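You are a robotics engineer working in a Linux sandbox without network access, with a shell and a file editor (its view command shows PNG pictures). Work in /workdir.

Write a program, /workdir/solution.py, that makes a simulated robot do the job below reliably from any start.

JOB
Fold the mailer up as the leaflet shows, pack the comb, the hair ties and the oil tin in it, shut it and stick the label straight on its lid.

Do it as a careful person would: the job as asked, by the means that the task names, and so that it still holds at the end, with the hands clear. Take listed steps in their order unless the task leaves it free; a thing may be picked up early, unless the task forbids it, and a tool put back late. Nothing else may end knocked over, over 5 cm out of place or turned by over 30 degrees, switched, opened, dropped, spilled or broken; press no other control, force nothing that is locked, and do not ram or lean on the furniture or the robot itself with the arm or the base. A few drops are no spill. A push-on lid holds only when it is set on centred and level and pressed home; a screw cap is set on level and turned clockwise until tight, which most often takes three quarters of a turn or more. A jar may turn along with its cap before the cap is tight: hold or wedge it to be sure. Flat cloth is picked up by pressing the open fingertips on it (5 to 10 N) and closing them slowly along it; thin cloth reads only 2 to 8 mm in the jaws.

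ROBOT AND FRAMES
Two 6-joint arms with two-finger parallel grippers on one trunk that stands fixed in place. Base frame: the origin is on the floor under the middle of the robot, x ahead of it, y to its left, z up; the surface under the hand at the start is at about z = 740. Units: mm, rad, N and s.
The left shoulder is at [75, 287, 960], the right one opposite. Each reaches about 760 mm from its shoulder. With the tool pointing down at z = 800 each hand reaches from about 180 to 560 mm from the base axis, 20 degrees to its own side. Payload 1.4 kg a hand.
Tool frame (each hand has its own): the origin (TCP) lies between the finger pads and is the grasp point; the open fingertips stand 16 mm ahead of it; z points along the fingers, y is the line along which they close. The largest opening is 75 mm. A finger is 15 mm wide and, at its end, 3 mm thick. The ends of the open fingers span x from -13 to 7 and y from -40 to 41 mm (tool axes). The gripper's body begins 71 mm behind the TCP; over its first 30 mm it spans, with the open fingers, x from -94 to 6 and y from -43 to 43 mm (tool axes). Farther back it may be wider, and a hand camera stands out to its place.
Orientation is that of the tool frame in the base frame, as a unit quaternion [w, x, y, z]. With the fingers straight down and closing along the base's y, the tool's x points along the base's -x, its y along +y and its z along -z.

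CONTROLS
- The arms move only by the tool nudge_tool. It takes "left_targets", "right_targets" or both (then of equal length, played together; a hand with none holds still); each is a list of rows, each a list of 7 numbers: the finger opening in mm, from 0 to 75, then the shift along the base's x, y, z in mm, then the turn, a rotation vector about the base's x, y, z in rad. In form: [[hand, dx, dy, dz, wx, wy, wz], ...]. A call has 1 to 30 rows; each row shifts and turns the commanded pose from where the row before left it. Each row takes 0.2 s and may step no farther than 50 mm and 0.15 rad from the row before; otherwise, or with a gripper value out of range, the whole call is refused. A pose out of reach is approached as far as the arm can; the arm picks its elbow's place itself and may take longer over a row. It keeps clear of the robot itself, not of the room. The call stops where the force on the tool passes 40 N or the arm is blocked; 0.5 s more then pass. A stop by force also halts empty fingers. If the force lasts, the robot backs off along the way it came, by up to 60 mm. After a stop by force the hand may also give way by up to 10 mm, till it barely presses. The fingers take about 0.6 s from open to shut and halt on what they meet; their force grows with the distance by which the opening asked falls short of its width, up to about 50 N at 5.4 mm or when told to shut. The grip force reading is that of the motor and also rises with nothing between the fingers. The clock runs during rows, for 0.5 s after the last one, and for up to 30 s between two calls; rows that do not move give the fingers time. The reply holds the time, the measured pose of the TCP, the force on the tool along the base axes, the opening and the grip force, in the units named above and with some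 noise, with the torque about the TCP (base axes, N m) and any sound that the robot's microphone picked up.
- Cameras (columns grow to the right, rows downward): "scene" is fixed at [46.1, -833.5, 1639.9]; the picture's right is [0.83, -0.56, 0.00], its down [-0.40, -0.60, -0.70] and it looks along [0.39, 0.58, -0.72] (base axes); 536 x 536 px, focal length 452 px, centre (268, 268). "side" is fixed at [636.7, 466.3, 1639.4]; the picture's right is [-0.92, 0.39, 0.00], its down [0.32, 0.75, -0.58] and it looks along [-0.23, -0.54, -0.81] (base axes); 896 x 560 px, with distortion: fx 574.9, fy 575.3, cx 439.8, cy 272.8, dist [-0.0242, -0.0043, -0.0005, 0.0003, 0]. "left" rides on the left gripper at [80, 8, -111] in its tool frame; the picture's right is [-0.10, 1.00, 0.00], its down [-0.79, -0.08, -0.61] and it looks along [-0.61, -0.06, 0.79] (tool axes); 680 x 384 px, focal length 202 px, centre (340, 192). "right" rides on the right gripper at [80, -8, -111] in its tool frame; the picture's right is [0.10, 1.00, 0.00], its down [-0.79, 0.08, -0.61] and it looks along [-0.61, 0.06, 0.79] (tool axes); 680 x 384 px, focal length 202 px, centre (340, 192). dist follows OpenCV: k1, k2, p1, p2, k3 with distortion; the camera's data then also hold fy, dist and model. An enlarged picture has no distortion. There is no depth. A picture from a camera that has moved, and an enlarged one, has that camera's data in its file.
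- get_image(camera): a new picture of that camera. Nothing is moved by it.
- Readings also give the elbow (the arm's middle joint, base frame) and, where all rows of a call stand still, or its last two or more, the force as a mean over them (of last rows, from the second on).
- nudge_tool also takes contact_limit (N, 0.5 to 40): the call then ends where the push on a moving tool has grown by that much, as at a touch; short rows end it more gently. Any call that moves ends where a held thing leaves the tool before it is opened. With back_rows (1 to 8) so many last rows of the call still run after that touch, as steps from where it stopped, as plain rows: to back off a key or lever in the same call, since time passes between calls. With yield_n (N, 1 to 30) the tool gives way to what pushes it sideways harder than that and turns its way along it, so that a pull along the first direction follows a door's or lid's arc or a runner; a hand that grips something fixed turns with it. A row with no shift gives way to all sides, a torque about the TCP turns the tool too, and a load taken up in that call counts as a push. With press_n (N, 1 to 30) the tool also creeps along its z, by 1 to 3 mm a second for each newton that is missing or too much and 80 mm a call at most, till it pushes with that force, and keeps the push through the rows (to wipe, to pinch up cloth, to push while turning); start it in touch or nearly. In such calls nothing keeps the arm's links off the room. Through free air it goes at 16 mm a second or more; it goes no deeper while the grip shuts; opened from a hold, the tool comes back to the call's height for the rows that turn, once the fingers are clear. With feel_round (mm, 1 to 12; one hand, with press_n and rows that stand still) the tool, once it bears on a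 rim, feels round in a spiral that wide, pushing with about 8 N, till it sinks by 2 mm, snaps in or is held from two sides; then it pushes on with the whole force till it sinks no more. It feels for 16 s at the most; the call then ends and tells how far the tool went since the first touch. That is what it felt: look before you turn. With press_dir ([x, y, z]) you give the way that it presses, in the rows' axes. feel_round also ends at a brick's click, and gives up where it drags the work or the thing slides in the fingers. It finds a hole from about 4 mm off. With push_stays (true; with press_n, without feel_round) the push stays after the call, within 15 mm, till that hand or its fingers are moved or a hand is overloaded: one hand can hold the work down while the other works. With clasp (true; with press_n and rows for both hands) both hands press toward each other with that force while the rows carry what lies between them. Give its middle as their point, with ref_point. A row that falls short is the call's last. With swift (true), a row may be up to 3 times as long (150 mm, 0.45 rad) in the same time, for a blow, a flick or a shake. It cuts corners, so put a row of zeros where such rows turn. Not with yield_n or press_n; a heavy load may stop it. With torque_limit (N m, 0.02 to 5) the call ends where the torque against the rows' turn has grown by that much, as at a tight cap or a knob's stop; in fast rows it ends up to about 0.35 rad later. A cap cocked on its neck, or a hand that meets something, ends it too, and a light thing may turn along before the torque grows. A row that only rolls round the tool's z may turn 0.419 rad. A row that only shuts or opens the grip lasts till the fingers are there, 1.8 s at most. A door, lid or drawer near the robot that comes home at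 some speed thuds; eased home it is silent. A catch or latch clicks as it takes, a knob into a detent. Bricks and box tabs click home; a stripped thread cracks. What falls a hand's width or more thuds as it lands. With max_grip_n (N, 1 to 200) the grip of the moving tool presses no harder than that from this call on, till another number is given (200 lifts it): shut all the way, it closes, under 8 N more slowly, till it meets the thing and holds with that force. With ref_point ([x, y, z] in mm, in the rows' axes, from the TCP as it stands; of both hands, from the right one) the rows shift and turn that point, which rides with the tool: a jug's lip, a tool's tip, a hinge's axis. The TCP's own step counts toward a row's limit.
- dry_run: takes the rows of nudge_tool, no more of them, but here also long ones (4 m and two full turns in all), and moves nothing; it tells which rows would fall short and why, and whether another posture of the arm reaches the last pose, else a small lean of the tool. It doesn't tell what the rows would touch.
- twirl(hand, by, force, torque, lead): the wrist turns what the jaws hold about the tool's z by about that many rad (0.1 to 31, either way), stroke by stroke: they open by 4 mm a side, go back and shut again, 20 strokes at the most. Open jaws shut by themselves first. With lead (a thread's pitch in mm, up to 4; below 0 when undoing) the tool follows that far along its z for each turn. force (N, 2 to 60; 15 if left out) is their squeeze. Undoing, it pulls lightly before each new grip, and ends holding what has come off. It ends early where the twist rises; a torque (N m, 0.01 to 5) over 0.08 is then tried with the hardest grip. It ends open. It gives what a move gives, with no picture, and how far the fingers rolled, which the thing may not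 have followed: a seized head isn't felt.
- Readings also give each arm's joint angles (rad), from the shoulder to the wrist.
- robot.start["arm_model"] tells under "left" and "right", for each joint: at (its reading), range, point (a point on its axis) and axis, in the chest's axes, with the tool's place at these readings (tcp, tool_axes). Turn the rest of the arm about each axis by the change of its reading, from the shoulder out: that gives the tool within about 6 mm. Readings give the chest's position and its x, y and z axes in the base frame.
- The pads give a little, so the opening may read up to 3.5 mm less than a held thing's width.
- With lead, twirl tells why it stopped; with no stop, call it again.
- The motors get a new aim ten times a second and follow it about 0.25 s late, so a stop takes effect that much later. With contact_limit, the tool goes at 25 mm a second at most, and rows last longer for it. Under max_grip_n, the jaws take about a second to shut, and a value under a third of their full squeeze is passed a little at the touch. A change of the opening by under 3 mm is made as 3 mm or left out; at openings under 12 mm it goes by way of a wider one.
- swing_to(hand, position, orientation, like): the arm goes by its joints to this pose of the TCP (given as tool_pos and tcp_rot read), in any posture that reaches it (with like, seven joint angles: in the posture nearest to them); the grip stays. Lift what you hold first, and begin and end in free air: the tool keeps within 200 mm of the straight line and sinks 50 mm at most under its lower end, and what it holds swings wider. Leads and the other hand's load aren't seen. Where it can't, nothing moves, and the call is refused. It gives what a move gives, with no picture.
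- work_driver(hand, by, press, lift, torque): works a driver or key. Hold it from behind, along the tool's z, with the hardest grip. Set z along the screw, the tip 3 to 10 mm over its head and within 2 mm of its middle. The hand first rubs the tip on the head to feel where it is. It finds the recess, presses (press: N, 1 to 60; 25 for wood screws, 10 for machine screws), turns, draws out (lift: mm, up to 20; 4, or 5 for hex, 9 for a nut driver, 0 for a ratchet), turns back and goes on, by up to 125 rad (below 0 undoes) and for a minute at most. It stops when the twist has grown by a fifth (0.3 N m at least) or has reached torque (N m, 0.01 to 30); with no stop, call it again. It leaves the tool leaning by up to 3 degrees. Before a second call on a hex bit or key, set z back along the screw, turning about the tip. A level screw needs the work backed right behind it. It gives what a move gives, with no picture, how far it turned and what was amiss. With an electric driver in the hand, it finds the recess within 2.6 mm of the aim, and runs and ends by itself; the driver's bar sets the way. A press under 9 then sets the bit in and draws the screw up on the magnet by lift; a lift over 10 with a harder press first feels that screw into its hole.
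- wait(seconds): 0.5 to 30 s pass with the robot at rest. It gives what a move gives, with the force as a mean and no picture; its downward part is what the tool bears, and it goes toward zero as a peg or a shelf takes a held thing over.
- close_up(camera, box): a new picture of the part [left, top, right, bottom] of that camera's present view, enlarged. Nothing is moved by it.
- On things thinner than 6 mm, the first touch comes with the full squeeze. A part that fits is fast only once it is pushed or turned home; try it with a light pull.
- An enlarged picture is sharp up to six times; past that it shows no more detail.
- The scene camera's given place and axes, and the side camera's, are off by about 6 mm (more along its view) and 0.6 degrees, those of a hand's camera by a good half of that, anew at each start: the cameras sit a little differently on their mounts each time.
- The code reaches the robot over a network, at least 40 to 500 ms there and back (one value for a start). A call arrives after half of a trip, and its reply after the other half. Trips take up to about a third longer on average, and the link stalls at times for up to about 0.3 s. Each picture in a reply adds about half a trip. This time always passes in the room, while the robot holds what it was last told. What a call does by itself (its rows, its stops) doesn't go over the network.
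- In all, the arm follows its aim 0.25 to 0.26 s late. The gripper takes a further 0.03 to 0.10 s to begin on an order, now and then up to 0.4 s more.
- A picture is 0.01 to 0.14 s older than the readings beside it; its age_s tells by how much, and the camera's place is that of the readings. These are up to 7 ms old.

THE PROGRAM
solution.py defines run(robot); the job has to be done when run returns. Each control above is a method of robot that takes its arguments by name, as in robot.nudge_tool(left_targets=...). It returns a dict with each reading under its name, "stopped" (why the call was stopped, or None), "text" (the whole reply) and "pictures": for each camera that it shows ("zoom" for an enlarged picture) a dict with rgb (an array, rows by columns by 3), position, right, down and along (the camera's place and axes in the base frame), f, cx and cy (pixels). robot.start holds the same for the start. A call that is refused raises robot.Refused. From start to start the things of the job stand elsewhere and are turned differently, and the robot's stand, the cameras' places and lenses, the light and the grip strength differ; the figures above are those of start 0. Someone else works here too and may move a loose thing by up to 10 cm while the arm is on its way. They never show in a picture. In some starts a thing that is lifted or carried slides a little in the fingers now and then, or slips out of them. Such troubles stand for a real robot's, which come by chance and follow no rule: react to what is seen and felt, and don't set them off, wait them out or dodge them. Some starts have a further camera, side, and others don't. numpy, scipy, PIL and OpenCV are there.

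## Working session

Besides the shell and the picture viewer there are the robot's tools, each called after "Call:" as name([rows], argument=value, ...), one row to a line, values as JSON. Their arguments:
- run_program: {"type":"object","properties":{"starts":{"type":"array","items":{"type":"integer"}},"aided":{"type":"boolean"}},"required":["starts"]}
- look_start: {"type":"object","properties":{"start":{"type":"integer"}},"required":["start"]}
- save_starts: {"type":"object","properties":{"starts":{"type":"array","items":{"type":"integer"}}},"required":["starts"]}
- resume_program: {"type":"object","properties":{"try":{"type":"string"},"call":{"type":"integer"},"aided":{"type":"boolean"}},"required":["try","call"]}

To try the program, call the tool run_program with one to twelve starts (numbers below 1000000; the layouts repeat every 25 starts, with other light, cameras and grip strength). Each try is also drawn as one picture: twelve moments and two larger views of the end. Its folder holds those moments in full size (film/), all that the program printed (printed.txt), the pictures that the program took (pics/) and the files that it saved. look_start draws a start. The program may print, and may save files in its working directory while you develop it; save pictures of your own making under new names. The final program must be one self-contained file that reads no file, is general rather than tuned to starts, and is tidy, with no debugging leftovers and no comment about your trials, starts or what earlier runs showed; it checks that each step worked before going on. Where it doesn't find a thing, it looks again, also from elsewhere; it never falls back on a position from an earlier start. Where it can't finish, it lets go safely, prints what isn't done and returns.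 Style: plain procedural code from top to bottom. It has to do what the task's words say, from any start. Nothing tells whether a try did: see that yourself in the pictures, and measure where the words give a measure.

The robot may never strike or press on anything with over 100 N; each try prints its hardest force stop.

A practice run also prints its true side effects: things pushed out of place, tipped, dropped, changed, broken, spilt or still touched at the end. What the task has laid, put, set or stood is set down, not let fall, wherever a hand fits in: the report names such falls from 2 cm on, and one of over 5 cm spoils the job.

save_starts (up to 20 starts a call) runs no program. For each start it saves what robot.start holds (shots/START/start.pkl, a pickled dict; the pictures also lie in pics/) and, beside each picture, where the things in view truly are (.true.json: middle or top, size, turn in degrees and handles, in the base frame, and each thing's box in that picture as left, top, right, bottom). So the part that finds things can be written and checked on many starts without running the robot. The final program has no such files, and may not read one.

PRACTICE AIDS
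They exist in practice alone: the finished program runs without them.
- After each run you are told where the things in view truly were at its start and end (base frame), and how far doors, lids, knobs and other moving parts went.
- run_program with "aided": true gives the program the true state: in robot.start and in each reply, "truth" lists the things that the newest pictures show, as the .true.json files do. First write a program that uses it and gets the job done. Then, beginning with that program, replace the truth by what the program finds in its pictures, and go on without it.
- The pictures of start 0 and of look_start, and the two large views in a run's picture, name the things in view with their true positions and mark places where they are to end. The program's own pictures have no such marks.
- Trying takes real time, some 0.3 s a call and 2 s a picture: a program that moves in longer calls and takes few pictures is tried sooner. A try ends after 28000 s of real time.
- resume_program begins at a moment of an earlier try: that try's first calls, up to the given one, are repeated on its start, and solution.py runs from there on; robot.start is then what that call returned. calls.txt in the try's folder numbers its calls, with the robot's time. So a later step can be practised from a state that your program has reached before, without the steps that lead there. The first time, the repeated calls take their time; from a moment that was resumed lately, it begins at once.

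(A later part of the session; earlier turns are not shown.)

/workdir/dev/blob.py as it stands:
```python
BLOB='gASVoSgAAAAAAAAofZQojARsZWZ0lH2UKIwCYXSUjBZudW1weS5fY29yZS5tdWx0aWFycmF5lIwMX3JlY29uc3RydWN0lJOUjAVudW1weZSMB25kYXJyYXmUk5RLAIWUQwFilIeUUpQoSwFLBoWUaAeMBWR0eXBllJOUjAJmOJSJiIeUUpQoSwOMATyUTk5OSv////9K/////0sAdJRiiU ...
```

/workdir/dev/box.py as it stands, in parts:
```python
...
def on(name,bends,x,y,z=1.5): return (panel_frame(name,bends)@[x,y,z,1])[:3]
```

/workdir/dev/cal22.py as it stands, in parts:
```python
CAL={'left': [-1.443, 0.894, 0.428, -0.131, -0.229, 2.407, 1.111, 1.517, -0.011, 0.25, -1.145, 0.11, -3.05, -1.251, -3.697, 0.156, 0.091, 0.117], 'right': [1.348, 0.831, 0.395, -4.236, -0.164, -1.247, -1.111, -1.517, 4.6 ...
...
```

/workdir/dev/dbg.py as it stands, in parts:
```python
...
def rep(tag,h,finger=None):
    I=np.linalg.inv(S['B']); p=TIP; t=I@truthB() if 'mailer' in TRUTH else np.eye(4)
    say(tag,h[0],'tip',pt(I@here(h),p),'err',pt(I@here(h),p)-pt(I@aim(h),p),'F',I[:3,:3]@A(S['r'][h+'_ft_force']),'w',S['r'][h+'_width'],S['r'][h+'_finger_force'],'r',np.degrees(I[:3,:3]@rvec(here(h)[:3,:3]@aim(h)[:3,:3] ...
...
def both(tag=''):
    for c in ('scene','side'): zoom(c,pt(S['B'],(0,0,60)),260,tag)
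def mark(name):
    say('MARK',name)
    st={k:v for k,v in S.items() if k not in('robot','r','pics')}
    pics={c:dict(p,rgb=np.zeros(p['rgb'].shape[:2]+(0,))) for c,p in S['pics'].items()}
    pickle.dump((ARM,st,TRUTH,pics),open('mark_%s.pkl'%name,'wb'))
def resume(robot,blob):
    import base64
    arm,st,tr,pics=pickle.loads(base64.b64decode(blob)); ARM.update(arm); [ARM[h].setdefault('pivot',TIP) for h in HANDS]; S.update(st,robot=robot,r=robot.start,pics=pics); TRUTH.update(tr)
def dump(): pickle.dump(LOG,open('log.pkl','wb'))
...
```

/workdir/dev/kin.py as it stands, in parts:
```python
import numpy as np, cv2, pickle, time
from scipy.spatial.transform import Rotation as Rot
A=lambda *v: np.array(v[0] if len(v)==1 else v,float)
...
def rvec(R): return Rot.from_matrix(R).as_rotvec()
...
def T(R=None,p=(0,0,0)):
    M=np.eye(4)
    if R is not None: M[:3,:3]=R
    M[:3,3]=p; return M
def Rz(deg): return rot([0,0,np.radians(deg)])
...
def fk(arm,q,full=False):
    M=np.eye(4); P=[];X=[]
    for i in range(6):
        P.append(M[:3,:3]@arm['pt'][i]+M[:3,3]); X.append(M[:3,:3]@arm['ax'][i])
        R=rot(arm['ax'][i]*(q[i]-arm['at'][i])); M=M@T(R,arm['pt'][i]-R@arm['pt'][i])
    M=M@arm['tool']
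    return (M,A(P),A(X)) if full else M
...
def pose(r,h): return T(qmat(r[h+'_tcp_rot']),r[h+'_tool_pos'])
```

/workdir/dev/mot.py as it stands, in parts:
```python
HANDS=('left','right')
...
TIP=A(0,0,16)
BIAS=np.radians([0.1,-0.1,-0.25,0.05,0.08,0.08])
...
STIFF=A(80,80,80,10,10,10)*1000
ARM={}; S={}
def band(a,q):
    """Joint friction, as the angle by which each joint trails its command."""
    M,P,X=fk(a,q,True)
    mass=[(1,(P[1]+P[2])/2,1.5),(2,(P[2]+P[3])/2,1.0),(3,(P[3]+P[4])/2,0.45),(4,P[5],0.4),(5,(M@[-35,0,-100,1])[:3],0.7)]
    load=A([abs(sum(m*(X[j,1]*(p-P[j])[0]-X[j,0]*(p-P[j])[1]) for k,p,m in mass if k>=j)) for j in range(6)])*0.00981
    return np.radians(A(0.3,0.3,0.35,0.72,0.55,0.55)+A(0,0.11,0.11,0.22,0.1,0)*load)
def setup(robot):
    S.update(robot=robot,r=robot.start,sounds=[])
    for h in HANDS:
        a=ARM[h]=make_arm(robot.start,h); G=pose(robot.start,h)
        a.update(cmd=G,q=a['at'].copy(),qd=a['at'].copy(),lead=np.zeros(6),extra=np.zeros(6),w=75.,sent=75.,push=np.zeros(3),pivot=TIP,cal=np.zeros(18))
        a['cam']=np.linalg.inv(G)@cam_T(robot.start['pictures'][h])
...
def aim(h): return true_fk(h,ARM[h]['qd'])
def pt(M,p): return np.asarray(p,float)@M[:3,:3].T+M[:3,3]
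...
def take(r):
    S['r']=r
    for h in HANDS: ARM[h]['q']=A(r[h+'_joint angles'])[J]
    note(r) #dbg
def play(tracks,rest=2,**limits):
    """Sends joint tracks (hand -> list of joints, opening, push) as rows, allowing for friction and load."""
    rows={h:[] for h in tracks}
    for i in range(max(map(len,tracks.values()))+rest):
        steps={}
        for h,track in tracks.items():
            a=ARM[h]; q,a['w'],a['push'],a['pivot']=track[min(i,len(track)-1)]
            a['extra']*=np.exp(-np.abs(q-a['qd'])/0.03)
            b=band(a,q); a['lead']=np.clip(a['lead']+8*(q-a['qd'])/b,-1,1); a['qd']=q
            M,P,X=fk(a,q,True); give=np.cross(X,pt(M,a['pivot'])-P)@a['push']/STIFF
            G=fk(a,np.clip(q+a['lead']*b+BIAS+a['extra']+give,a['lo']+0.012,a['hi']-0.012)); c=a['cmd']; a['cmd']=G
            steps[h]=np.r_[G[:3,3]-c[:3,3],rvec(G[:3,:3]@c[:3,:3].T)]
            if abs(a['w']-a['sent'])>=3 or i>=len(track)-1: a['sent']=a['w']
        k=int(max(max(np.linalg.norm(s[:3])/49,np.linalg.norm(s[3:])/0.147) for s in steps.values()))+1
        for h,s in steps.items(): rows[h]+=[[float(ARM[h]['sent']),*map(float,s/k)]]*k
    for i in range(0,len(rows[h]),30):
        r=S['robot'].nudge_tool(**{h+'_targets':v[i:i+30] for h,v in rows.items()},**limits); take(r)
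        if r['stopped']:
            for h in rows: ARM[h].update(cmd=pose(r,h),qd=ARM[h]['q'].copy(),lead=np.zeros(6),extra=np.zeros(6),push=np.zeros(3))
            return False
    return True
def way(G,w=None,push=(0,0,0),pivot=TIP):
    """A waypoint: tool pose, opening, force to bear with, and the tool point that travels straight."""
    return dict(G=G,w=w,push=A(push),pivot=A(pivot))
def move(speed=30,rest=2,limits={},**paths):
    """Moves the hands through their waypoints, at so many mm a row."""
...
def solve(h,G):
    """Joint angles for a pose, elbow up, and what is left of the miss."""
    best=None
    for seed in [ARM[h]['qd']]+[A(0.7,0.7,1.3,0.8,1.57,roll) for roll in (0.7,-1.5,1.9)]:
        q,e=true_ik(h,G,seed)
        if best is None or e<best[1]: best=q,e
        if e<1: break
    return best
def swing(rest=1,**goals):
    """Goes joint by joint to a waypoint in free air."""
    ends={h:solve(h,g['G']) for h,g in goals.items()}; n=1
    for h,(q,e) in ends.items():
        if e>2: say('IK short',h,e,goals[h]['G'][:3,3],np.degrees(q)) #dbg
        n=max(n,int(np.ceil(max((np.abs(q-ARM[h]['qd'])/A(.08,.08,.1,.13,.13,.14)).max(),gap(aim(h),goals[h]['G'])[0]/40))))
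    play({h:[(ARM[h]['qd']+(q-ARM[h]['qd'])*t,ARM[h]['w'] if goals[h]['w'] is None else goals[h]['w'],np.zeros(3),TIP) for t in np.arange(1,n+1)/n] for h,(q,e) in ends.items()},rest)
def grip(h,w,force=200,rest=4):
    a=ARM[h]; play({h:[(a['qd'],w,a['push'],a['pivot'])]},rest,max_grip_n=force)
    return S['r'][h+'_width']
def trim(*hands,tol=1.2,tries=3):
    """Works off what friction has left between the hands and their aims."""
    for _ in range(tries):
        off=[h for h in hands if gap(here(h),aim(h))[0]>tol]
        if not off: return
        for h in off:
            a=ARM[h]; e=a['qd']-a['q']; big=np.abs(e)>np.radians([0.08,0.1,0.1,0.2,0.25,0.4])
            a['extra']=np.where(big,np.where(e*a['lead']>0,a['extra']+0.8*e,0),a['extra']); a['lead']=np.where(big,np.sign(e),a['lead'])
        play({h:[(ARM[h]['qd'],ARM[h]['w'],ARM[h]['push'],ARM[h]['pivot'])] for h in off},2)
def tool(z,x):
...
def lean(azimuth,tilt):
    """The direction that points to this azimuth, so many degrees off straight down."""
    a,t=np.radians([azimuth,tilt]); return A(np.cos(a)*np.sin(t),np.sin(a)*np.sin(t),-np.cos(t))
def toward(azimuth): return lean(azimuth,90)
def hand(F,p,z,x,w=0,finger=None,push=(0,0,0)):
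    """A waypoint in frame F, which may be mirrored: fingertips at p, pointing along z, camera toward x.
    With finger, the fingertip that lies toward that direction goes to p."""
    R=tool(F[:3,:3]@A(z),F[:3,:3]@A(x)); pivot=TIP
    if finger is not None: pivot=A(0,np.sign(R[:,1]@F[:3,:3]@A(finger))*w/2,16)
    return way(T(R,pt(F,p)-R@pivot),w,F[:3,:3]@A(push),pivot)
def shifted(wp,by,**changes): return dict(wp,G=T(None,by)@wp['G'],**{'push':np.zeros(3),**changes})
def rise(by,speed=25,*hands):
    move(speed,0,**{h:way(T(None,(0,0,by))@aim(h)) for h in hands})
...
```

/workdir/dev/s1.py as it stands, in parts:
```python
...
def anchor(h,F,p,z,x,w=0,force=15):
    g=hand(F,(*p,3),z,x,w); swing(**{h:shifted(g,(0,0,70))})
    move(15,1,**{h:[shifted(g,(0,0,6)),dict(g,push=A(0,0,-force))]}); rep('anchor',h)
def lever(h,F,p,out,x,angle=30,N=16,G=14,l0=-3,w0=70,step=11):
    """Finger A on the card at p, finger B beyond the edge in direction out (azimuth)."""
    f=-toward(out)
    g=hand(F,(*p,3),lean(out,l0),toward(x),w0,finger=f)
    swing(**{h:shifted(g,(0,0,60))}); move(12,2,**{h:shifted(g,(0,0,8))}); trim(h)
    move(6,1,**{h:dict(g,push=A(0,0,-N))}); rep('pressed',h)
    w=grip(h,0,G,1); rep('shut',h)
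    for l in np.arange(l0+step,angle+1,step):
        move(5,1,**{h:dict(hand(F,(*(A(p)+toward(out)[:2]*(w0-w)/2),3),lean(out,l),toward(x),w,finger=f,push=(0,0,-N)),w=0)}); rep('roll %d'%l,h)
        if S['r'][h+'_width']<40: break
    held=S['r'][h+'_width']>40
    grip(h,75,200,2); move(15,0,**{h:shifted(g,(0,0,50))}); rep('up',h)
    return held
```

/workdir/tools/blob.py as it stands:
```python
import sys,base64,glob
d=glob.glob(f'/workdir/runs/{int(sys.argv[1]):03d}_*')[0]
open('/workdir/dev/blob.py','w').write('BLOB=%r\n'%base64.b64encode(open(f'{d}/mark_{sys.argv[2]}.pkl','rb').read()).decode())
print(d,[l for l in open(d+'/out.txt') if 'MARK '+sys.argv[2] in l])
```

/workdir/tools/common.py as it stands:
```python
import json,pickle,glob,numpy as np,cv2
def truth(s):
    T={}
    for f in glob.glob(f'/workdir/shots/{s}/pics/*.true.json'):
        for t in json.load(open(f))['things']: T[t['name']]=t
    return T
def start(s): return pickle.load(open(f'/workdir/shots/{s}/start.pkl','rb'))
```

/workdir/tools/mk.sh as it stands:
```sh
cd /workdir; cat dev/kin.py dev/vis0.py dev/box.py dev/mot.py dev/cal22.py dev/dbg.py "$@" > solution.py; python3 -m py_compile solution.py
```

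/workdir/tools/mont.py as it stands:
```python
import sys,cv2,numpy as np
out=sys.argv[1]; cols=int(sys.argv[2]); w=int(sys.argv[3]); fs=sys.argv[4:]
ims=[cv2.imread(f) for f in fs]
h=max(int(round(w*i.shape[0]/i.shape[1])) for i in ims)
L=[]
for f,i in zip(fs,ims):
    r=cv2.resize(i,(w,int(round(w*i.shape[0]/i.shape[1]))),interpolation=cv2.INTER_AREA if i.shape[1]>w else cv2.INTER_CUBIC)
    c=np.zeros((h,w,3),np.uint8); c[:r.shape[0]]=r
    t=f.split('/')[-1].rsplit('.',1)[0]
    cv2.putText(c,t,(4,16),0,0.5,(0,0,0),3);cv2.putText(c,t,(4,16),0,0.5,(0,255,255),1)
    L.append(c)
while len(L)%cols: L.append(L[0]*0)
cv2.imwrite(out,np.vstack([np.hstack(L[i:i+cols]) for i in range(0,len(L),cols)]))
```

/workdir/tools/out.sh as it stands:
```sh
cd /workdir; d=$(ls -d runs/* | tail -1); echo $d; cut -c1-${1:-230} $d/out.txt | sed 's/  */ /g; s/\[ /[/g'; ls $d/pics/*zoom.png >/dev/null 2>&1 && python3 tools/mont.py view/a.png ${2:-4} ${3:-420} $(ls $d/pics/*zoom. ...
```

Call:
resume_program(try="024_start22", call=49, aided=true)

```text
start 22: the program ran to its end; ended at 144 s after 20 calls; force stops 2, the hardest at 40 N; side effects: none; picture: runs/025_start22/film.png
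truly, at the start (base frame, mm): mailer middle [313.0, -4.0, 741.0], turned -68.0 degrees; comb middle [619.0, 320.0, 748.0], turned 14.0 degrees; mailer inside top [317.0, -2.0, 743.0], turned -68.0 degrees; hair ties middle [435.0, 397.0, 748.0], turned 43.0 degrees; oil tin middle [360.0, 240.0, 749.0], turned -49.0 degrees; label middle [412.0, -304.0, 815.0], turned -96.0 degrees; mailer front wall middle [228.0, -37.0, 741.0], turned to 0.0 degrees (shut 90.0, open 0.0); mailer left inner wall middle [239.0, 184.0, 741.0], turned to 0.0 degrees (shut 90.0, open 0.0); mailer left back ear middle [352.0, 142.0, 741.0], turned to 0.0 degrees (shut 90.0, open 0.0); mailer left wall top middle [252.0, 152.0, 741.0], turned to 0.0 degrees (shut 90.0, open 0.0); mailer right front ear middle [274.0, -149.0, 741.0], turned to -0.0 degrees (shut 90.0, open 0.0); mailer left outer wall middle [265.0, 118.0, 741.0], turned to -0.0 degrees (shut 90.0, open 0.0); mailer left front ear middle [185.0, 76.0, 741.0], turned to -0.0 degrees (shut 90.0, open 0.0); mailer right outer wall middle [362.0, -125.0, 741.0], turned to -0.0 degrees (shut 90.0, open 0.0); mailer left lid wing middle [442.0, 167.0, 741.0], turned to 0.0 degrees (shut 90.0, open 0.0); mailer back wall middle [399.0, 30.0, 741.0], turned to -0.0 degrees (shut 90.0, open 0.0)
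truly, at the end (base frame, mm): mailer middle [352.0, 53.0, 742.0], turned -61.0 degrees; comb middle [432.0, 489.0, 748.0], turned 19.0 degrees; mailer inside top [355.0, 55.0, 743.0], turned -61.0 degrees; hair ties middle [304.0, 512.0, 748.0], turned 28.0 degrees; oil tin middle [224.0, 446.0, 749.0], turned -8.0 degrees; label middle [412.0, -304.0, 815.0], turned -96.0 degrees; mailer right outer wall middle [415.0, -62.0, 742.0], turned to 0.2 degrees (shut 90.0, open 0.0); mailer right front ear middle [331.0, -96.0, 743.0], turned to 1.3 degrees (shut 90.0, open 0.0); mailer front wall middle [272.0, 9.0, 742.0], turned to 1.1 degrees (shut 90.0, open 0.0); mailer left back ear middle [372.0, 203.0, 742.0], turned to 0.1 degrees (shut 90.0, open 0.0); mailer back wall middle [432.0, 97.0, 742.0], turned to -0.3 degrees (shut 90.0, open 0.0); mailer right wall top middle [432.0, -93.0, 742.0], turned to 0.3 degrees (shut 90.0, open 0.0); mailer left outer wall middle [289.0, 168.0, 742.0], turned to -0.0 degrees (shut 90.0, open 0.0); mailer right inner wall middle [449.0, -124.0, 742.0], turned to -0.0 degrees (shut 90.0, open 0.0); mailer left wall top middle [271.0, 199.0, 742.0], turned to 0.1 degrees (shut 90.0, open 0.0); mailer right back ear middle [489.0, -9.0, 742.0], turned to 0.1 degrees (shut 90.0, open 0.0)
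truly, parts that move: mailer front wall turns from 90 (shut) to 0 (open) degrees: 0 at the start, 0 to 1.1 on the way, 1.1 at the end; mailer left inner wall turns from 90 (shut) to 0 (open) degrees: 0 at the start, 0 to 0 on the way, 0 at the end; mailer left back ear turns from 90 (shut) to 0 (open) degrees: 0 at the start, 0 to 0.1 on the way, 0.1 at the end; mailer left wall top turns from 90 (shut) to 0 (open) degrees: 0 at the start, 0 to 0.2 on the way, 0.1 at the end; mailer right front ear turns from 90 (shut) to 0 (open) degrees: -0 at the start, -0 to 1.3 on the way, 1.3 at the end; mailer left outer wall turns from 90 (shut) to 0 (open) degrees: -0 at the start, -0 to -0 on the way, -0 at the end; mailer left front ear turns from 90 (shut) to 0 (open) degrees: -0 at the start, -0 to -0 on the way, -0 at the end; mailer right outer wall turns from 90 (shut) to 0 (open) degrees: -0 at the start, -0 to 0.6 on the way, 0.2 at the end
```

```bash
cd /workdir; sed -i 's#view/a.png ${2:-4} ${3:-420} $d/pics/\*zoom.png#view/a.png ${2:-4} ${3:-420} $(ls $d/pics/*zoom.png | tail -${4:-8})#' tools/out.sh; tools/out.sh 200 4 400 8
```

```text
runs/025_start22
51/120 table l tip [-156.5 190.2 2.4] err [-1.4 -1.7 0.4] F [-1.5 -2.7 4.1] w 0.0 41.8 r [-0.4 -0.4 -0. ] B [0. 0. -1.] llw=9
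52/122 in l tip [-145.4 194.8 2.2] err [-8.4 2.8 0.2] F [-8.1 0.6 7.1] w 0.0 42.3 r [-0.8 -0.2 1.4] B [-1. 1. -1.] llw=9
53/123 STOPPED stopped in row 4 (left hand): the force on the tool passed its limit at 40 N (the readings
53/123 5 l tip [-137.6 193.4 7.1] err [0. 0. 0.] F [1.2 -0.5 0.3] w 0.0 0.1 r [0. 0. 0.] B [1. 2. -2.] llw=13
54/125 10 l tip [-132.2 193.7 19.6] err [-4.2 3.5 -3.5] F [-1.4 3.6 -2.2] w 0.0 0.1 r [0.4 0.9 0.6] B [2. 2. -2.] bw=1 llw=18
57/128 20 l tip [-125.9 189.8 34.5] err [-7.9 9. -9.9] F [-1.4 -0.9 0.4] w 0.0 0.0 r [1.7 2.5 1.3] B [3. 4. -3.] bw=3 llw=24 lid=2
58/130 30 l tip [-109.8 164.9 54. ] err [-4.9 0.3 -6.8] F [-0.1 -2.5 1.3] w 0.0 0.1 r [0.1 1.5 0.6] B [6. 7. -6.] fw=1 llw=12 rfe=1
61/134 45 l tip [-84.2 132.6 66.7] err [-4.2 1.2 -5.2] F [-1. -2.9 1. ] w 0.0 0.0 r [0.3 1.2 0.4] B [6. 7. -6.] fw=1 llw=12 rfe=1
62/137 60 l tip [-63.7 99.1 62.4] err [-3.6 0.9 -4.2] F [-0.7 -3. 1.4] w 0.0 0.0 r [0.4 0.6 0.8] B [6. 7. -6.] fw=1 llw=12 rfe=1
65/140 75 l tip [-43.7 77. 51.2] err [-3.7 0.1 -3.6] F [0.4 1.8 -1.2] w 0.0 0.1 r [0.6 0.4 0.6] B [6. 7. -6.] fw=1 llw=12 rfe=1
66/141 90 l tip [-42.9 63.6 55.3] err [-2.9 1.1 -2.2] F [1.1 2.8 -1. ] w 0.0 0.2 r [0.8 0.2 0.2] B [6. 7. -6.] fw=1 llw~12 rfe=1
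67/143 105 l tip [-42.3 49.4 52.9] err [-2.3 1.5 -3.6] F [0.8 1.8 -1.4] w 0.0 0.2 r [0.8 0.2 0.5] B [6. 7. -6.] fw=1 llw~12 rfe=1
69/143 MARK D
```

View /workdir/view/a.png

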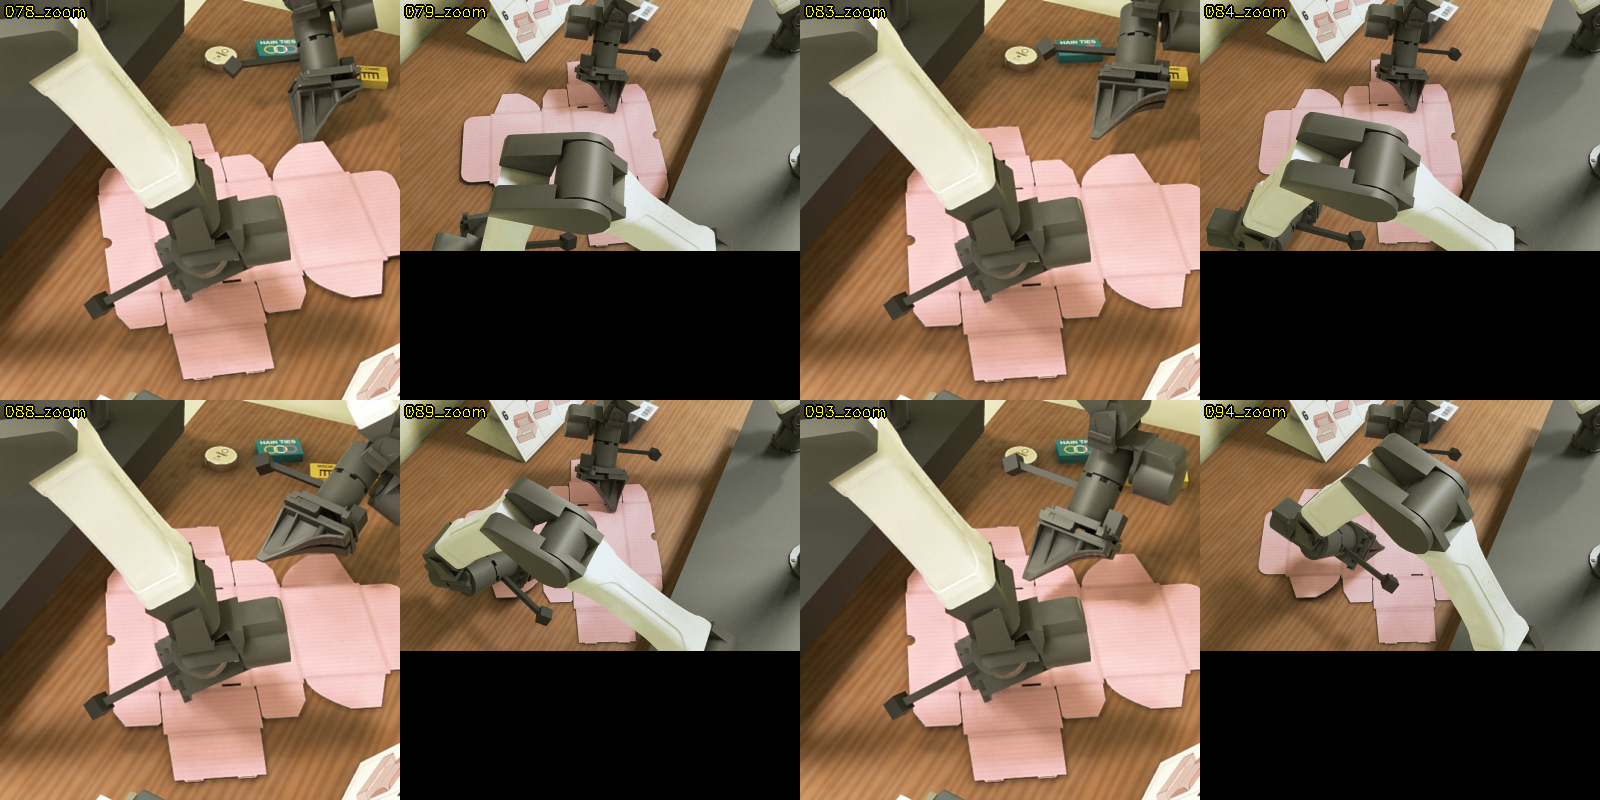

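```bash
cd /workdir
python3 - <<'E'
s=open('dev/mot.py').read()
a=s.index('def play('); b=s.index('def way(')
s=s[:a]+'''def state(h): a=ARM[h]; return a['qd'],a['w'],a['push'],a['pivot']
def rows_to(states):
    """Rows that take the hands to these states (joints, opening, push, its point), allowing for friction and load."""
    steps={}
    for h,(q,w,push,pivot) in states.items():
        a=ARM[h]; b=band(a,q)
        a['extra']*=np.exp(-np.abs(q-a['qd'])/0.03)
        a.update(lead=np.clip(a['lead']+8*(q-a['qd'])/b,-1,1),qd=q,push=push,pivot=pivot)
        if abs(w-a['sent'])>=3 or w==a['w']: a['sent']=w
        M,P,X=fk(a,q,True); give=np.cross(X,pt(M,pivot)-P)@push/STIFF
        G=fk(a,np.clip(q+a['lead']*b+BIAS+a['extra']+give,a['lo']+0.012,a['hi']-0.012))
        steps[h]=np.r_[G[:3,3]-a['cmd'][:3,3],rvec(G[:3,:3]@a['cmd'][:3,:3].T)]; a.update(cmd=G,w=w)
    k=int(max(max(np.linalg.norm(s[:3])/49,np.linalg.norm(s[3:])/0.147) for s in steps.values()))+1
    return [{h:[float(ARM[h]['sent']),*map(float,s/k)] for h,s in steps.items()}]*k
def play(tracks,rest=2,**limits):
    """Plays the hands' tracks of states. After a jolt has stopped them, it takes them up again, twice at most."""
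    count=max(map(len,tracks.values()))+rest; i=jolts=0; again=[]
    while i<count:
        rows=again; index=[i]*len(rows); again=[]
        while i<count and len(rows)<27:
            rows=rows+rows_to({h:t[min(i,len(t)-1)] for h,t in tracks.items()}); index+=[i]*(len(rows)-len(index)); i+=1
        for k in range(0,len(rows),30):
            r=S['robot'].nudge_tool(**{h+'_targets':[row[h] for row in rows[k:k+30]] for h in tracks},**limits); take(r)
            if r['stopped']: break
        if r['stopped']:
            idle={h:[state(h)] for h in HANDS if h not in tracks}
            for h in HANDS: ARM[h].update(cmd=pose(r,h),qd=ARM[h]['q'].copy(),lead=np.zeros(6),extra=np.zeros(6),push=np.zeros(3))
            jolts+=1; S['jolts']=S.get('jolts',0)+1
            if jolts>2 or 'contact_limit' in limits: return False
            row=re.search(r'row (\\d+)',r['stopped']); i=index[min(k+int(row[1])-1,len(index)-1)] if row else index[-1]
            tracks={**tracks,**idle}
            for t in (0.25,0.5,0.75):
                now={h:v[min(i,len(v)-1)] for h,v in tracks.items()}
                again+=rows_to({h:(ARM[h]['q']+(q-ARM[h]['q'])*t,w,push*t,pivot) for h,(q,w,push,pivot) in now.items()})
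    return True
'''+s[b:]
s=s.replace("play({h:[(ARM[h]['qd'],ARM[h]['w'],ARM[h]['push'],ARM[h]['pivot'])] for h in off},2)","play({h:[state(h)] for h in off},2)")
open('dev/mot.py','w').write(s)
k=open('dev/kin.py').read().replace("import numpy as np, cv2, pickle, time","import numpy as np, cv2, pickle, time, re"); open('dev/kin.py','w').write(k)
s=open('dev/s1.py').read()
s=s.replace("N=16,G=14","N=12,G=13").replace("w=grip(h,0,G,1); rep('shut',h)","w=grip(h,0,7,1); rep('shut',h)").replace("move(5,1,**{h:dict(hand(F,(*(A(p)","move(5,1,dict(max_grip_n=G),**{h:dict(hand(F,(*(A(p)")
open('dev/s1.py','w').write(s)
E
python3 tools/blob.py 23 B
cat > dev/e9.py <<'E'
def run(robot):
    resume(robot,BLOB); B=S['B']
    for i in range(3):
        if lever('left',B,(-77,193),180,-90,30): break
    mark('C')
    h='left'
    g=hand(B,(-148,192,2),lean(0,55),toward(-90),0)
    swing(left=shifted(g,(0,0,50))); move(10,1,left=[shifted(g,(0,0,8)),g]); rep('table',h)
    for p,az,t in (((-134,192,8),0,55),((-115,188,22),-5,60),((-95,180,38),-15,63),((-75,160,55),-30,65),((-60,120,70),-45,65)):
        move(5,1,left=hand(B,p,lean(az,t),toward(az-90))); rep(str(p),h)
        if p[0] in(-115,-75): both()
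    both()
    for th,az,t in ((60,-55,65),(75,-55,60),(90,-50,55),(105,-45,45)):
        move(8,2,left=hand(B,on('back',{'back':th},-40,115,-2),lean(az,t),toward(az-90))); rep(str(th),h)
    both(); mark('D')
    dump()
E
tools/mk.sh dev/blob.py dev/s1.py dev/e9.py
```

```text
/workdir/runs/023_start22 ['38/94 MARK B\n']
```

Call:
resume_program(try="023_start22", call=38, aided=true)

```text
start 22: the program ran to its end; ended at 147 s after 31 calls; force stops 0; side effects: kit box is still touched; picture: runs/026_start22/film.png
truly, at the start (base frame, mm): mailer middle [313.0, -4.0, 741.0], turned -68.0 degrees; comb middle [619.0, 320.0, 748.0], turned 14.0 degrees; mailer inside top [317.0, -2.0, 743.0], turned -68.0 degrees; hair ties middle [435.0, 397.0, 748.0], turned 43.0 degrees; oil tin middle [360.0, 240.0, 749.0], turned -49.0 degrees; label middle [412.0, -304.0, 815.0], turned -96.0 degrees; mailer front wall middle [228.0, -37.0, 741.0], turned to 0.0 degrees (shut 90.0, open 0.0); mailer left inner wall middle [239.0, 184.0, 741.0], turned to 0.0 degrees (shut 90.0, open 0.0); mailer left back ear middle [352.0, 142.0, 741.0], turned to 0.0 degrees (shut 90.0, open 0.0); mailer left wall top middle [252.0, 152.0, 741.0], turned to 0.0 degrees (shut 90.0, open 0.0); mailer right front ear middle [274.0, -149.0, 741.0], turned to -0.0 degrees (shut 90.0, open 0.0); mailer left outer wall middle [265.0, 118.0, 741.0], turned to -0.0 degrees (shut 90.0, open 0.0); mailer left front ear middle [185.0, 76.0, 741.0], turned to -0.0 degrees (shut 90.0, open 0.0); mailer right outer wall middle [362.0, -125.0, 741.0], turned to -0.0 degrees (shut 90.0, open 0.0); mailer left lid wing middle [442.0, 167.0, 741.0], turned to 0.0 degrees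 (shut 90.0, open 0.0); mailer back wall middle [399.0, 30.0, 741.0], turned to -0.0 degrees (shut 90.0, open 0.0)
truly, at the end (base frame, mm): mailer middle [357.0, 55.0, 741.0], turned -63.0 degrees; comb middle [432.0, 489.0, 748.0], turned 19.0 degrees; mailer inside top [360.0, 57.0, 743.0], turned -63.0 degrees; hair ties middle [304.0, 512.0, 748.0], turned 28.0 degrees; oil tin middle [224.0, 446.0, 749.0], turned -8.0 degrees; label middle [412.0, -304.0, 815.0], turned -96.0 degrees; mailer right outer wall middle [416.0, -62.0, 742.0], turned to 0.0 degrees (shut 90.0, open 0.0); mailer right front ear middle [331.0, -94.0, 742.0], turned to 0.1 degrees (shut 90.0, open 0.0); mailer front wall middle [275.0, 14.0, 742.0], turned to 0.1 degrees (shut 90.0, open 0.0); mailer right wall top middle [432.0, -94.0, 742.0], turned to 0.4 degrees (shut 90.0, open 0.0); mailer left outer wall middle [298.0, 172.0, 742.0], turned to 0.1 degrees (shut 90.0, open 0.0); mailer left back ear middle [382.0, 204.0, 742.0], turned to 0.2 degrees (shut 90.0, open 0.0); mailer back wall middle [439.0, 96.0, 742.0], turned to 0.0 degrees (shut 90.0, open 0.0); mailer left wall top middle [281.0, 204.0, 742.0], turned to 0.1 degrees (shut 90.0, open 0.0); mailer right inner wall middle [448.0, -126.0, 742.0], turned to -0.0 degrees (shut 90.0, open 0.0); mailer right back ear middle [492.0, -13.0, 742.0], turned to 0.1 degrees (shut 90.0, open 0.0)
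truly, parts that move: mailer front wall turns from 90 (shut) to 0 (open) degrees: 0 at the start, 0 to 0.1 on the way, 0.1 at the end; mailer left inner wall turns from 90 (shut) to 0 (open) degrees: 0 at the start, 0 to 0 on the way, 0 at the end; mailer left back ear turns from 90 (shut) to 0 (open) degrees: 0 at the start, 0 to 0.3 on the way, 0.2 at the end; mailer left wall top turns from 90 (shut) to 0 (open) degrees: 0 at the start, 0 to 0.2 on the way, 0.1 at the end; mailer right front ear turns from 90 (shut) to 0 (open) degrees: -0 at the start, -0 to 0.1 on the way, 0.1 at the end; mailer left outer wall turns from 90 (shut) to 0 (open) degrees: -0 at the start, -0 to 0.1 on the way, 0.1 at the end; mailer left front ear turns from 90 (shut) to 0 (open) degrees: -0 at the start, -0 to -0 on the way, -0 at the end; mailer right outer wall turns from 90 (shut) to 0 (open) degrees: -0 at the start, -0 to -0 on the way, 0 at the end
```

```bash
cd /workdir; tools/out.sh 200 4 400 8
```

```text
runs/026_start22
44/106 pressed l tip [-118.2 192.6 -0.9] err [-6.2 -0.4 -2.1] F [-1.3 -1.3 15.2] w 70.4 0.0 r [0.1 1.6 0.2] B [0. 0. -0.] 
45/112 shut l tip [-116.2 191.8 -0.8] err [-4.3 -1.2 -1.9] F [-0.7 0.5 16.5] w 58.3 9.5 r [-0. 1.2 0.1] B [0. 0. -0.] 
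46/114 roll 8 l tip [-116.9 191.9 5.3] err [-5.1 -1.1 -1.9] F [-2.7 -0.9 12.2] w 52.4 10.7 r [-0.6 1. 0. ] B [0. 0. -0.] llw=11
47/116 roll 19 l tip [-114.9 192.4 10.2] err [-4.5 -0.6 -2.3] F [-3.3 -1. 12.8] w 52.0 8.4 r [-0.5 0.7 0.2] B [0. 0. -0.] llw=22
48/118 roll 30 l tip [-112.1 192. 15.3] err [-4. -1. -2.3] F [-3.8 -2.9 12.4] w 52.0 7.9 r [-0.3 0.5 0.1] B [0. 0. -0.] llw=32
49/120 TEXT ["left hand out of reach, approached as far as the arm can: row 1 (row 1: the arm can't take that pose from this posture; short by 0.0 mm and 0.07 rad)"]
50/122 up l tip [-119.8 191.8 53.4] err [-7.9 -1.2 2.2] F [1.6 2.7 0.4] w 71.6 0.0 r [-1. 4.2 -1.8] B [0. 0. -1.] llw=11
50/122 MARK C
52/126 table l tip [-150.4 190.6 2.4] err [-2.3 -1.3 0.4] F [0.1 -2.4 3.2] w 0.0 44.0 r [0.3 2.1 -2.6] B [0. 0. -1.] llw=11
53/128 (-134, 192, 8) l tip [-136.8 191.6 6. ] err [-2.8 -0.4 -2. ] F [-1.1 2.1 -1.9] w 0.0 44.7 r [0.8 2.4 -2.6] B [0. 0. -1.] llw=12
54/130 (-115, 188, 22) l tip [-122.2 195.9 14.3] err [-7.2 8. -7.7] F [-2.9 -1.6 1. ] w 0.0 44.1 r [2.6 4.3 -1.1] B [1. 4. -3.] llw=24
57/132 (-95, 180, 38) l tip [-102.3 188.7 31.2] err [-7.3 8.7 -7. ] F [-2.3 -0.6 1.1] w 0.0 44.1 r [3.9 3.8 -1.3] B [5. 9. -6.] bw=3 llw=37 lid=2
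58/135 (-75, 160, 55) l tip [-81.6 165.1 45.4] err [-6.6 5.1 -9.6] F [-2.3 -2.4 -0.1] w 0.0 43.4 r [4.3 2.7 -2.5] B [7. 11. -8.] bw=6 llw=63 lid=4
61/138 (-60, 120, 70) l tip [-60.1 118.2 68.5] err [-0.1 -1.7 -1.5] F [-1.3 -3.6 0.6] w 0.0 43.5 r [2.5 0.4 -2.4] B [7. 12. -8.] llw=31 lid~4
64/141 60 l tip [-41. 88.6 45.8] err [-1. -1.4 -2.5] F [-1. -2.5 1.1] w 0.0 44.6 r [2.4 -0.1 -2.3] B [7. 12. -8.] llw=31
65/143 75 l tip [-40.3 76.6 54.9] err [-0.3 -0.3 0.2] F [1.1 2.4 -1.3] w 0.0 43.5 r [2.9 -0.2 -2.6] B [7. 12. -8.] llw=31
66/144 90 l tip [-40.6 61.2 57.2] err [-0.6 -1.3 -0.3] F [0.1 1.5 -1.5] w 0.0 44.1 r [2.6 0.1 -3. ] B [7. 12. -8.] llw~31
67/146 105 l tip [-40.2 47.6 56. ] err [-0.2 -0.3 -0.4] F [1.9 2.7 -0.9] w 0.0 43.4 r [2.1 0.5 -2.9] B [7. 12. -8.] llw~31
69/146 MARK D
```

View /workdir/view/a.png

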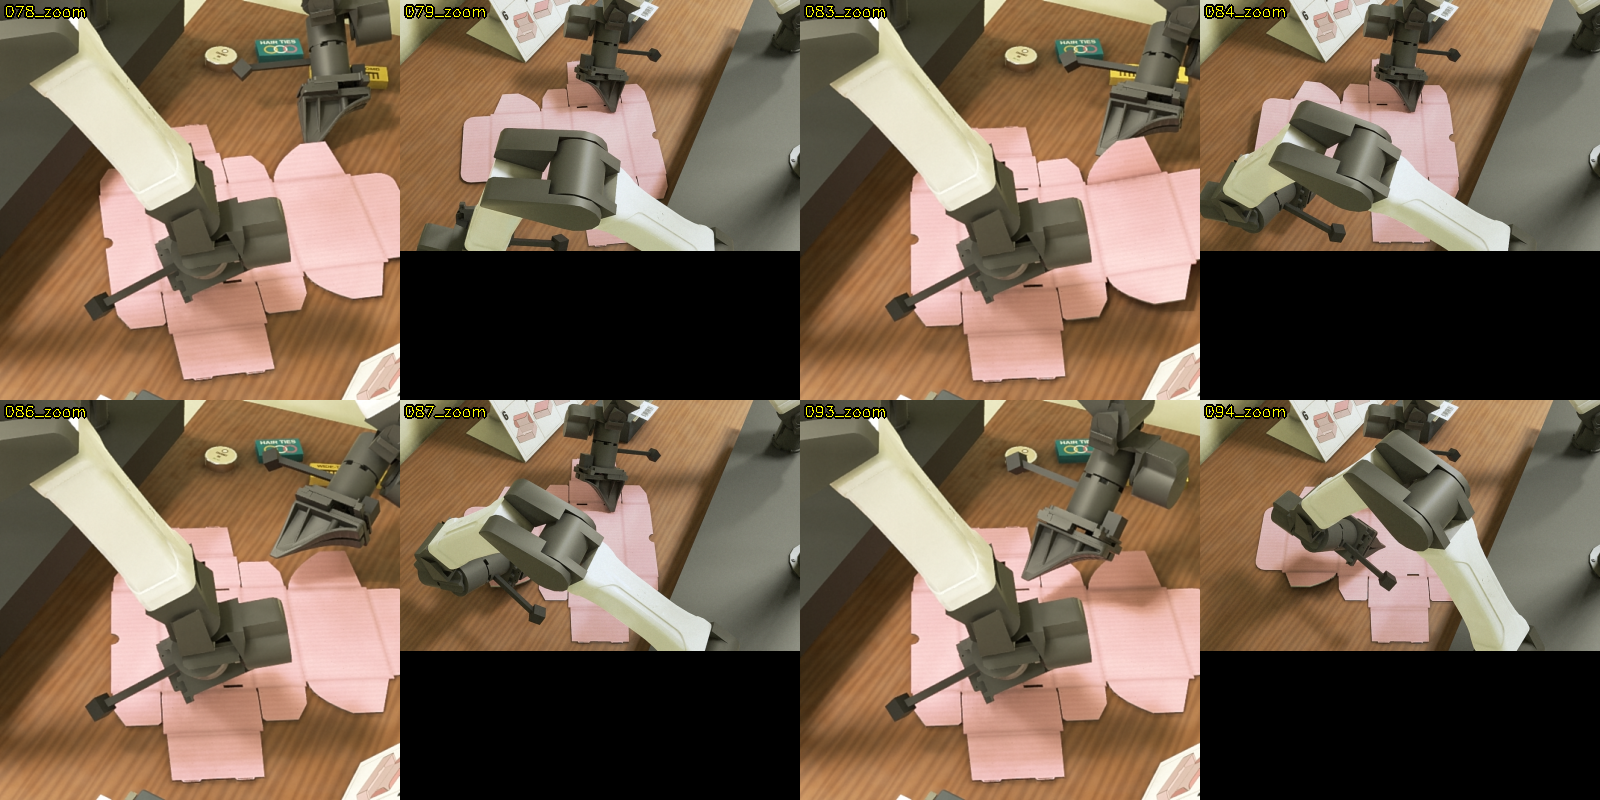

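```bash
cd /workdir
cat > tools/off.py <<'E'
import sys; sys.path.insert(0,'/workdir/tools')
from common import *
for f in ('kin','vis0','box','mot','cal22'): exec(open(f'/workdir/dev/{f}.py').read())
np.set_printoptions(suppress=True,linewidth=200,precision=1)
class R_: start=start(22)
setup(R_)
for h in HANDS: ARM[h]['cal']=A(CAL[h])
def say(*a): print(*a)
E
cat > tools/t2.py <<'E'
exec(open('/workdir/tools/off.py').read())
B=T(Rz(-55),(349,62,740)); h='left'; a=ARM[h]
print(np.degrees(a['lo']),np.degrees(a['hi']))
for l in (19,25,30):
    g=hand(B,(-83,193,3),lean(180,l),toward(-90),58,finger=(1,0,0),push=(0,0,-12)); q,e=solve(h,g['G'])
    M,P,X=fk(a,q,True); print(l,np.degrees(q),e,np.degrees(np.cross(X,pt(M,g['pivot'])-P)@g['push']/STIFF),np.degrees(band(a,q)))
E
python3 tools/t2.py
```

```text
[-148.  -88.    2.  -88.    2. -118.] [173. 118. 175.  88. 178. 118.]
19 [  9.3  58.3  69.3  65.4 103.7  41.9] 0.014305489845963549 [ 0.   3.3  1.4 -5.   0.4  1. ] [0.3 1.6 0.8 0.8 0.6 0.6]
25 [ 11.   63.9  59.8  74.3 107.4  44.7] 0.1043919538780107 [ 0.   3.3  1.3 -6.3 -0.3  1.3] [0.3 1.6 0.8 0.8 0.6 0.6]
30 [ 12.3  69.6  49.8  82.8 110.2  47.3] 0.006521770247305196 [ 0.   3.3  1.2 -7.4 -0.9  1.5] [0.3 1.7 0.8 0.8 0.6 0.6]
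```

```bash
cd /workdir; python3 - <<'E'
s=open('dev/mot.py').read()
s=s.replace("            if r['stopped']: break\n","            for h in tracks: ARM[h]['lost']|=h+' hand out of reach' in r['text']\n            if r['stopped']: break\n")
s=s.replace("pivot=TIP,cal=np.zeros(18))","pivot=TIP,lost=False,cal=np.zeros(18))")
s=s.replace('''    ends={h:solve(h,g['G'])''','''    for h in goals: resync(h)
    ends={h:solve(h,g['G'])''')
s=s.replace('''def swing(''','''def resync(h):
    """After a row has fallen short, puts the commanded pose back where it is reckoned to be."""
    a=ARM[h]
    if not a['lost']: return
    G=fk(a,a['q']); x,y,z,w=Rot.from_matrix(G[:3,:3]).as_quat()
    try: take(S['robot'].swing_to(hand=h,position=G[:3,3].tolist(),orientation=[w,x,y,z],like=list(S['r'][h+'_joint angles'])))
    except S['robot'].Refused: return
    a.update(cmd=G,qd=a['q'].copy(),lead=np.zeros(6),extra=np.zeros(6),lost=False)
def swing(''')
open('dev/mot.py','w').write(s)
d=open('dev/dbg.py').read().replace("[ARM[h].setdefault('pivot',TIP) for h in HANDS];","[ARM[h].setdefault('lost',False) for h in HANDS];"); open('dev/dbg.py','w').write(d)
s=open('dev/s1.py').read()
s=s.replace("    grip(h,75,200,2); move(15,0,**{h:shifted(g,(0,0,50))}); rep('up',h)","""    w=min(75,S['r'][h+'_width']+6); grip(h,w,200,0); ARM[h]['w']=w
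    move(8,0,**{h:[way(aim(h),w),way(T(None,(0,0,8))@aim(h),75),shifted(g,(0,0,50),w=75)]}); rep('up',h)""")
open('dev/s1.py','w').write(s)
E
cat > dev/e9.py <<'E'
def run(robot):
    resume(robot,BLOB); B=S['B']
    move(10,0,right=way(aim('right'),0)); rise(30,15,'right')
    anchor('right',B,(10,-25),lean(160,35),toward(-70),0,12)
    for i in range(3):
        if lever('left',B,(-77,193),180,-90,30): break
    mark('C')
    h='left'
    def f(p,w=40): return hand(B,p,lean(0,55),toward(-90),w,finger=(0,0,-1))
    swing(left=f((-149,193,50))); move(10,1,left=[f((-149,193,10)),f((-149,193,1.5))]); rep('table',h)
    for p in ((-135,193,7),(-123,193,24),(-113,193,17)): move(4,1,left=f(p)); rep(str(p),h)
    move(4,2,dict(max_grip_n=30),left=f((-112,193,18),0)); rep('pinch',h); both(); mark('D')
    for th in (15,30,50,70,90,120):
        t=np.radians(th); move(6,1,left=f((-112,193+65*(np.cos(t)-1),18+65*np.sin(t)),0)); rep(str(th),h)
        if th in(30,70,120): both()
    dump()
E
tools/mk.sh dev/blob.py dev/s1.py dev/e9.py
```

```text
(no output)
```

Call:
resume_program(try="023_start22", call=38, aided=true)

```text
start 22: the program ran to its end; ended at 181 s after 49 calls; force stops 1, the hardest at 40 N; side effects: kit box is still touched; kit box left dust is still touched; picture: runs/027_start22/film.png
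truly, at the start (base frame, mm): mailer middle [313.0, -4.0, 741.0], turned -68.0 degrees; comb middle [619.0, 320.0, 748.0], turned 14.0 degrees; mailer inside top [317.0, -2.0, 743.0], turned -68.0 degrees; hair ties middle [435.0, 397.0, 748.0], turned 43.0 degrees; oil tin middle [360.0, 240.0, 749.0], turned -49.0 degrees; label middle [412.0, -304.0, 815.0], turned -96.0 degrees; mailer front wall middle [228.0, -37.0, 741.0], turned to 0.0 degrees (shut 90.0, open 0.0); mailer left inner wall middle [239.0, 184.0, 741.0], turned to 0.0 degrees (shut 90.0, open 0.0); mailer left back ear middle [352.0, 142.0, 741.0], turned to 0.0 degrees (shut 90.0, open 0.0); mailer left wall top middle [252.0, 152.0, 741.0], turned to 0.0 degrees (shut 90.0, open 0.0); mailer right front ear middle [274.0, -149.0, 741.0], turned to -0.0 degrees (shut 90.0, open 0.0); mailer left outer wall middle [265.0, 118.0, 741.0], turned to -0.0 degrees (shut 90.0, open 0.0); mailer left front ear middle [185.0, 76.0, 741.0], turned to -0.0 degrees (shut 90.0, open 0.0); mailer right outer wall middle [362.0, -125.0, 741.0], turned to -0.0 degrees (shut 90.0, open 0.0); mailer left lid wing middle [442.0, 167.0, 741.0], turned to 0.0 degrees (shut 90.0, open 0.0); mailer back wall middle [399.0, 30.0, 741.0], turned to -0.0 degrees (shut 90.0, open 0.0)
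truly, at the end (base frame, mm): mailer middle [334.0, 53.0, 745.0], turned -50.0 degrees; comb middle [432.0, 489.0, 748.0], turned 19.0 degrees; hair ties middle [304.0, 512.0, 748.0], turned 28.0 degrees; oil tin middle [224.0, 446.0, 749.0], turned -8.0 degrees; label middle [412.0, -304.0, 815.0], turned -96.0 degrees; mailer left lid wing middle [397.0, 244.0, 801.0], turned to 39.7 degrees (shut 90.0, open 0.0); mailer front wall middle [264.0, -6.0, 741.0], turned to 3.3 degrees (shut 90.0, open 0.0); mailer left back ear middle [324.0, 203.0, 758.0], turned to 0.2 degrees (shut 90.0, open 0.0); mailer right outer wall middle [418.0, -47.0, 745.0], turned to 1.1 degrees (shut 90.0, open 0.0); mailer right front ear middle [343.0, -98.0, 742.0], turned to 0.2 degrees (shut 90.0, open 0.0); mailer back wall middle [403.0, 111.0, 758.0], turned to 14.9 degrees (shut 90.0, open 0.0); mailer lid middle [468.0, 166.0, 786.0], turned to -0.5 degrees (shut 90.0, open 0.0); mailer tuck flap middle [531.0, 219.0, 812.0], turned to 0.3 degrees (shut 90.0, open 0.0); mailer right wall top middle [441.0, -75.0, 746.0], turned to 0.3 degrees (shut 90.0, open 0.0); mailer left front ear middle [187.0, 88.0, 742.0], turned to 0.0 degrees (shut 90.0, open 0.0); mailer left outer wall middle [250.0, 153.0, 745.0], turned to 0.9 degrees (shut 90.0, open 0.0)
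truly, parts that move: mailer front wall turns from 90 (shut) to 0 (open) degrees: 0 at the start, 0 to 8.9 on the way, 3.3 at the end; mailer left inner wall turns from 90 (shut) to 0 (open) degrees: 0 at the start, 0 to 0 on the way, 0 at the end; mailer left back ear turns from 90 (shut) to 0 (open) degrees: 0 at the start, 0 to 0.2 on the way, 0.2 at the end; mailer left wall top turns from 90 (shut) to 0 (open) degrees: 0 at the start, 0 to 0.2 on the way, 0.2 at the end; mailer right front ear turns from 90 (shut) to 0 (open) degrees: -0 at the start, -0 to 0.2 on the way, 0.2 at the end; mailer left outer wall turns from 90 (shut) to 0 (open) degrees: -0 at the start, -0 to 1.1 on the way, 0.9 at the end; mailer left front ear turns from 90 (shut) to 0 (open) degrees: -0 at the start, -0 to -0 on the way, 0 at the end; mailer right outer wall turns from 90 (shut) to 0 (open) degrees: -0 at the start, -0 to 1.5 on the way, 1.1 at the end
```

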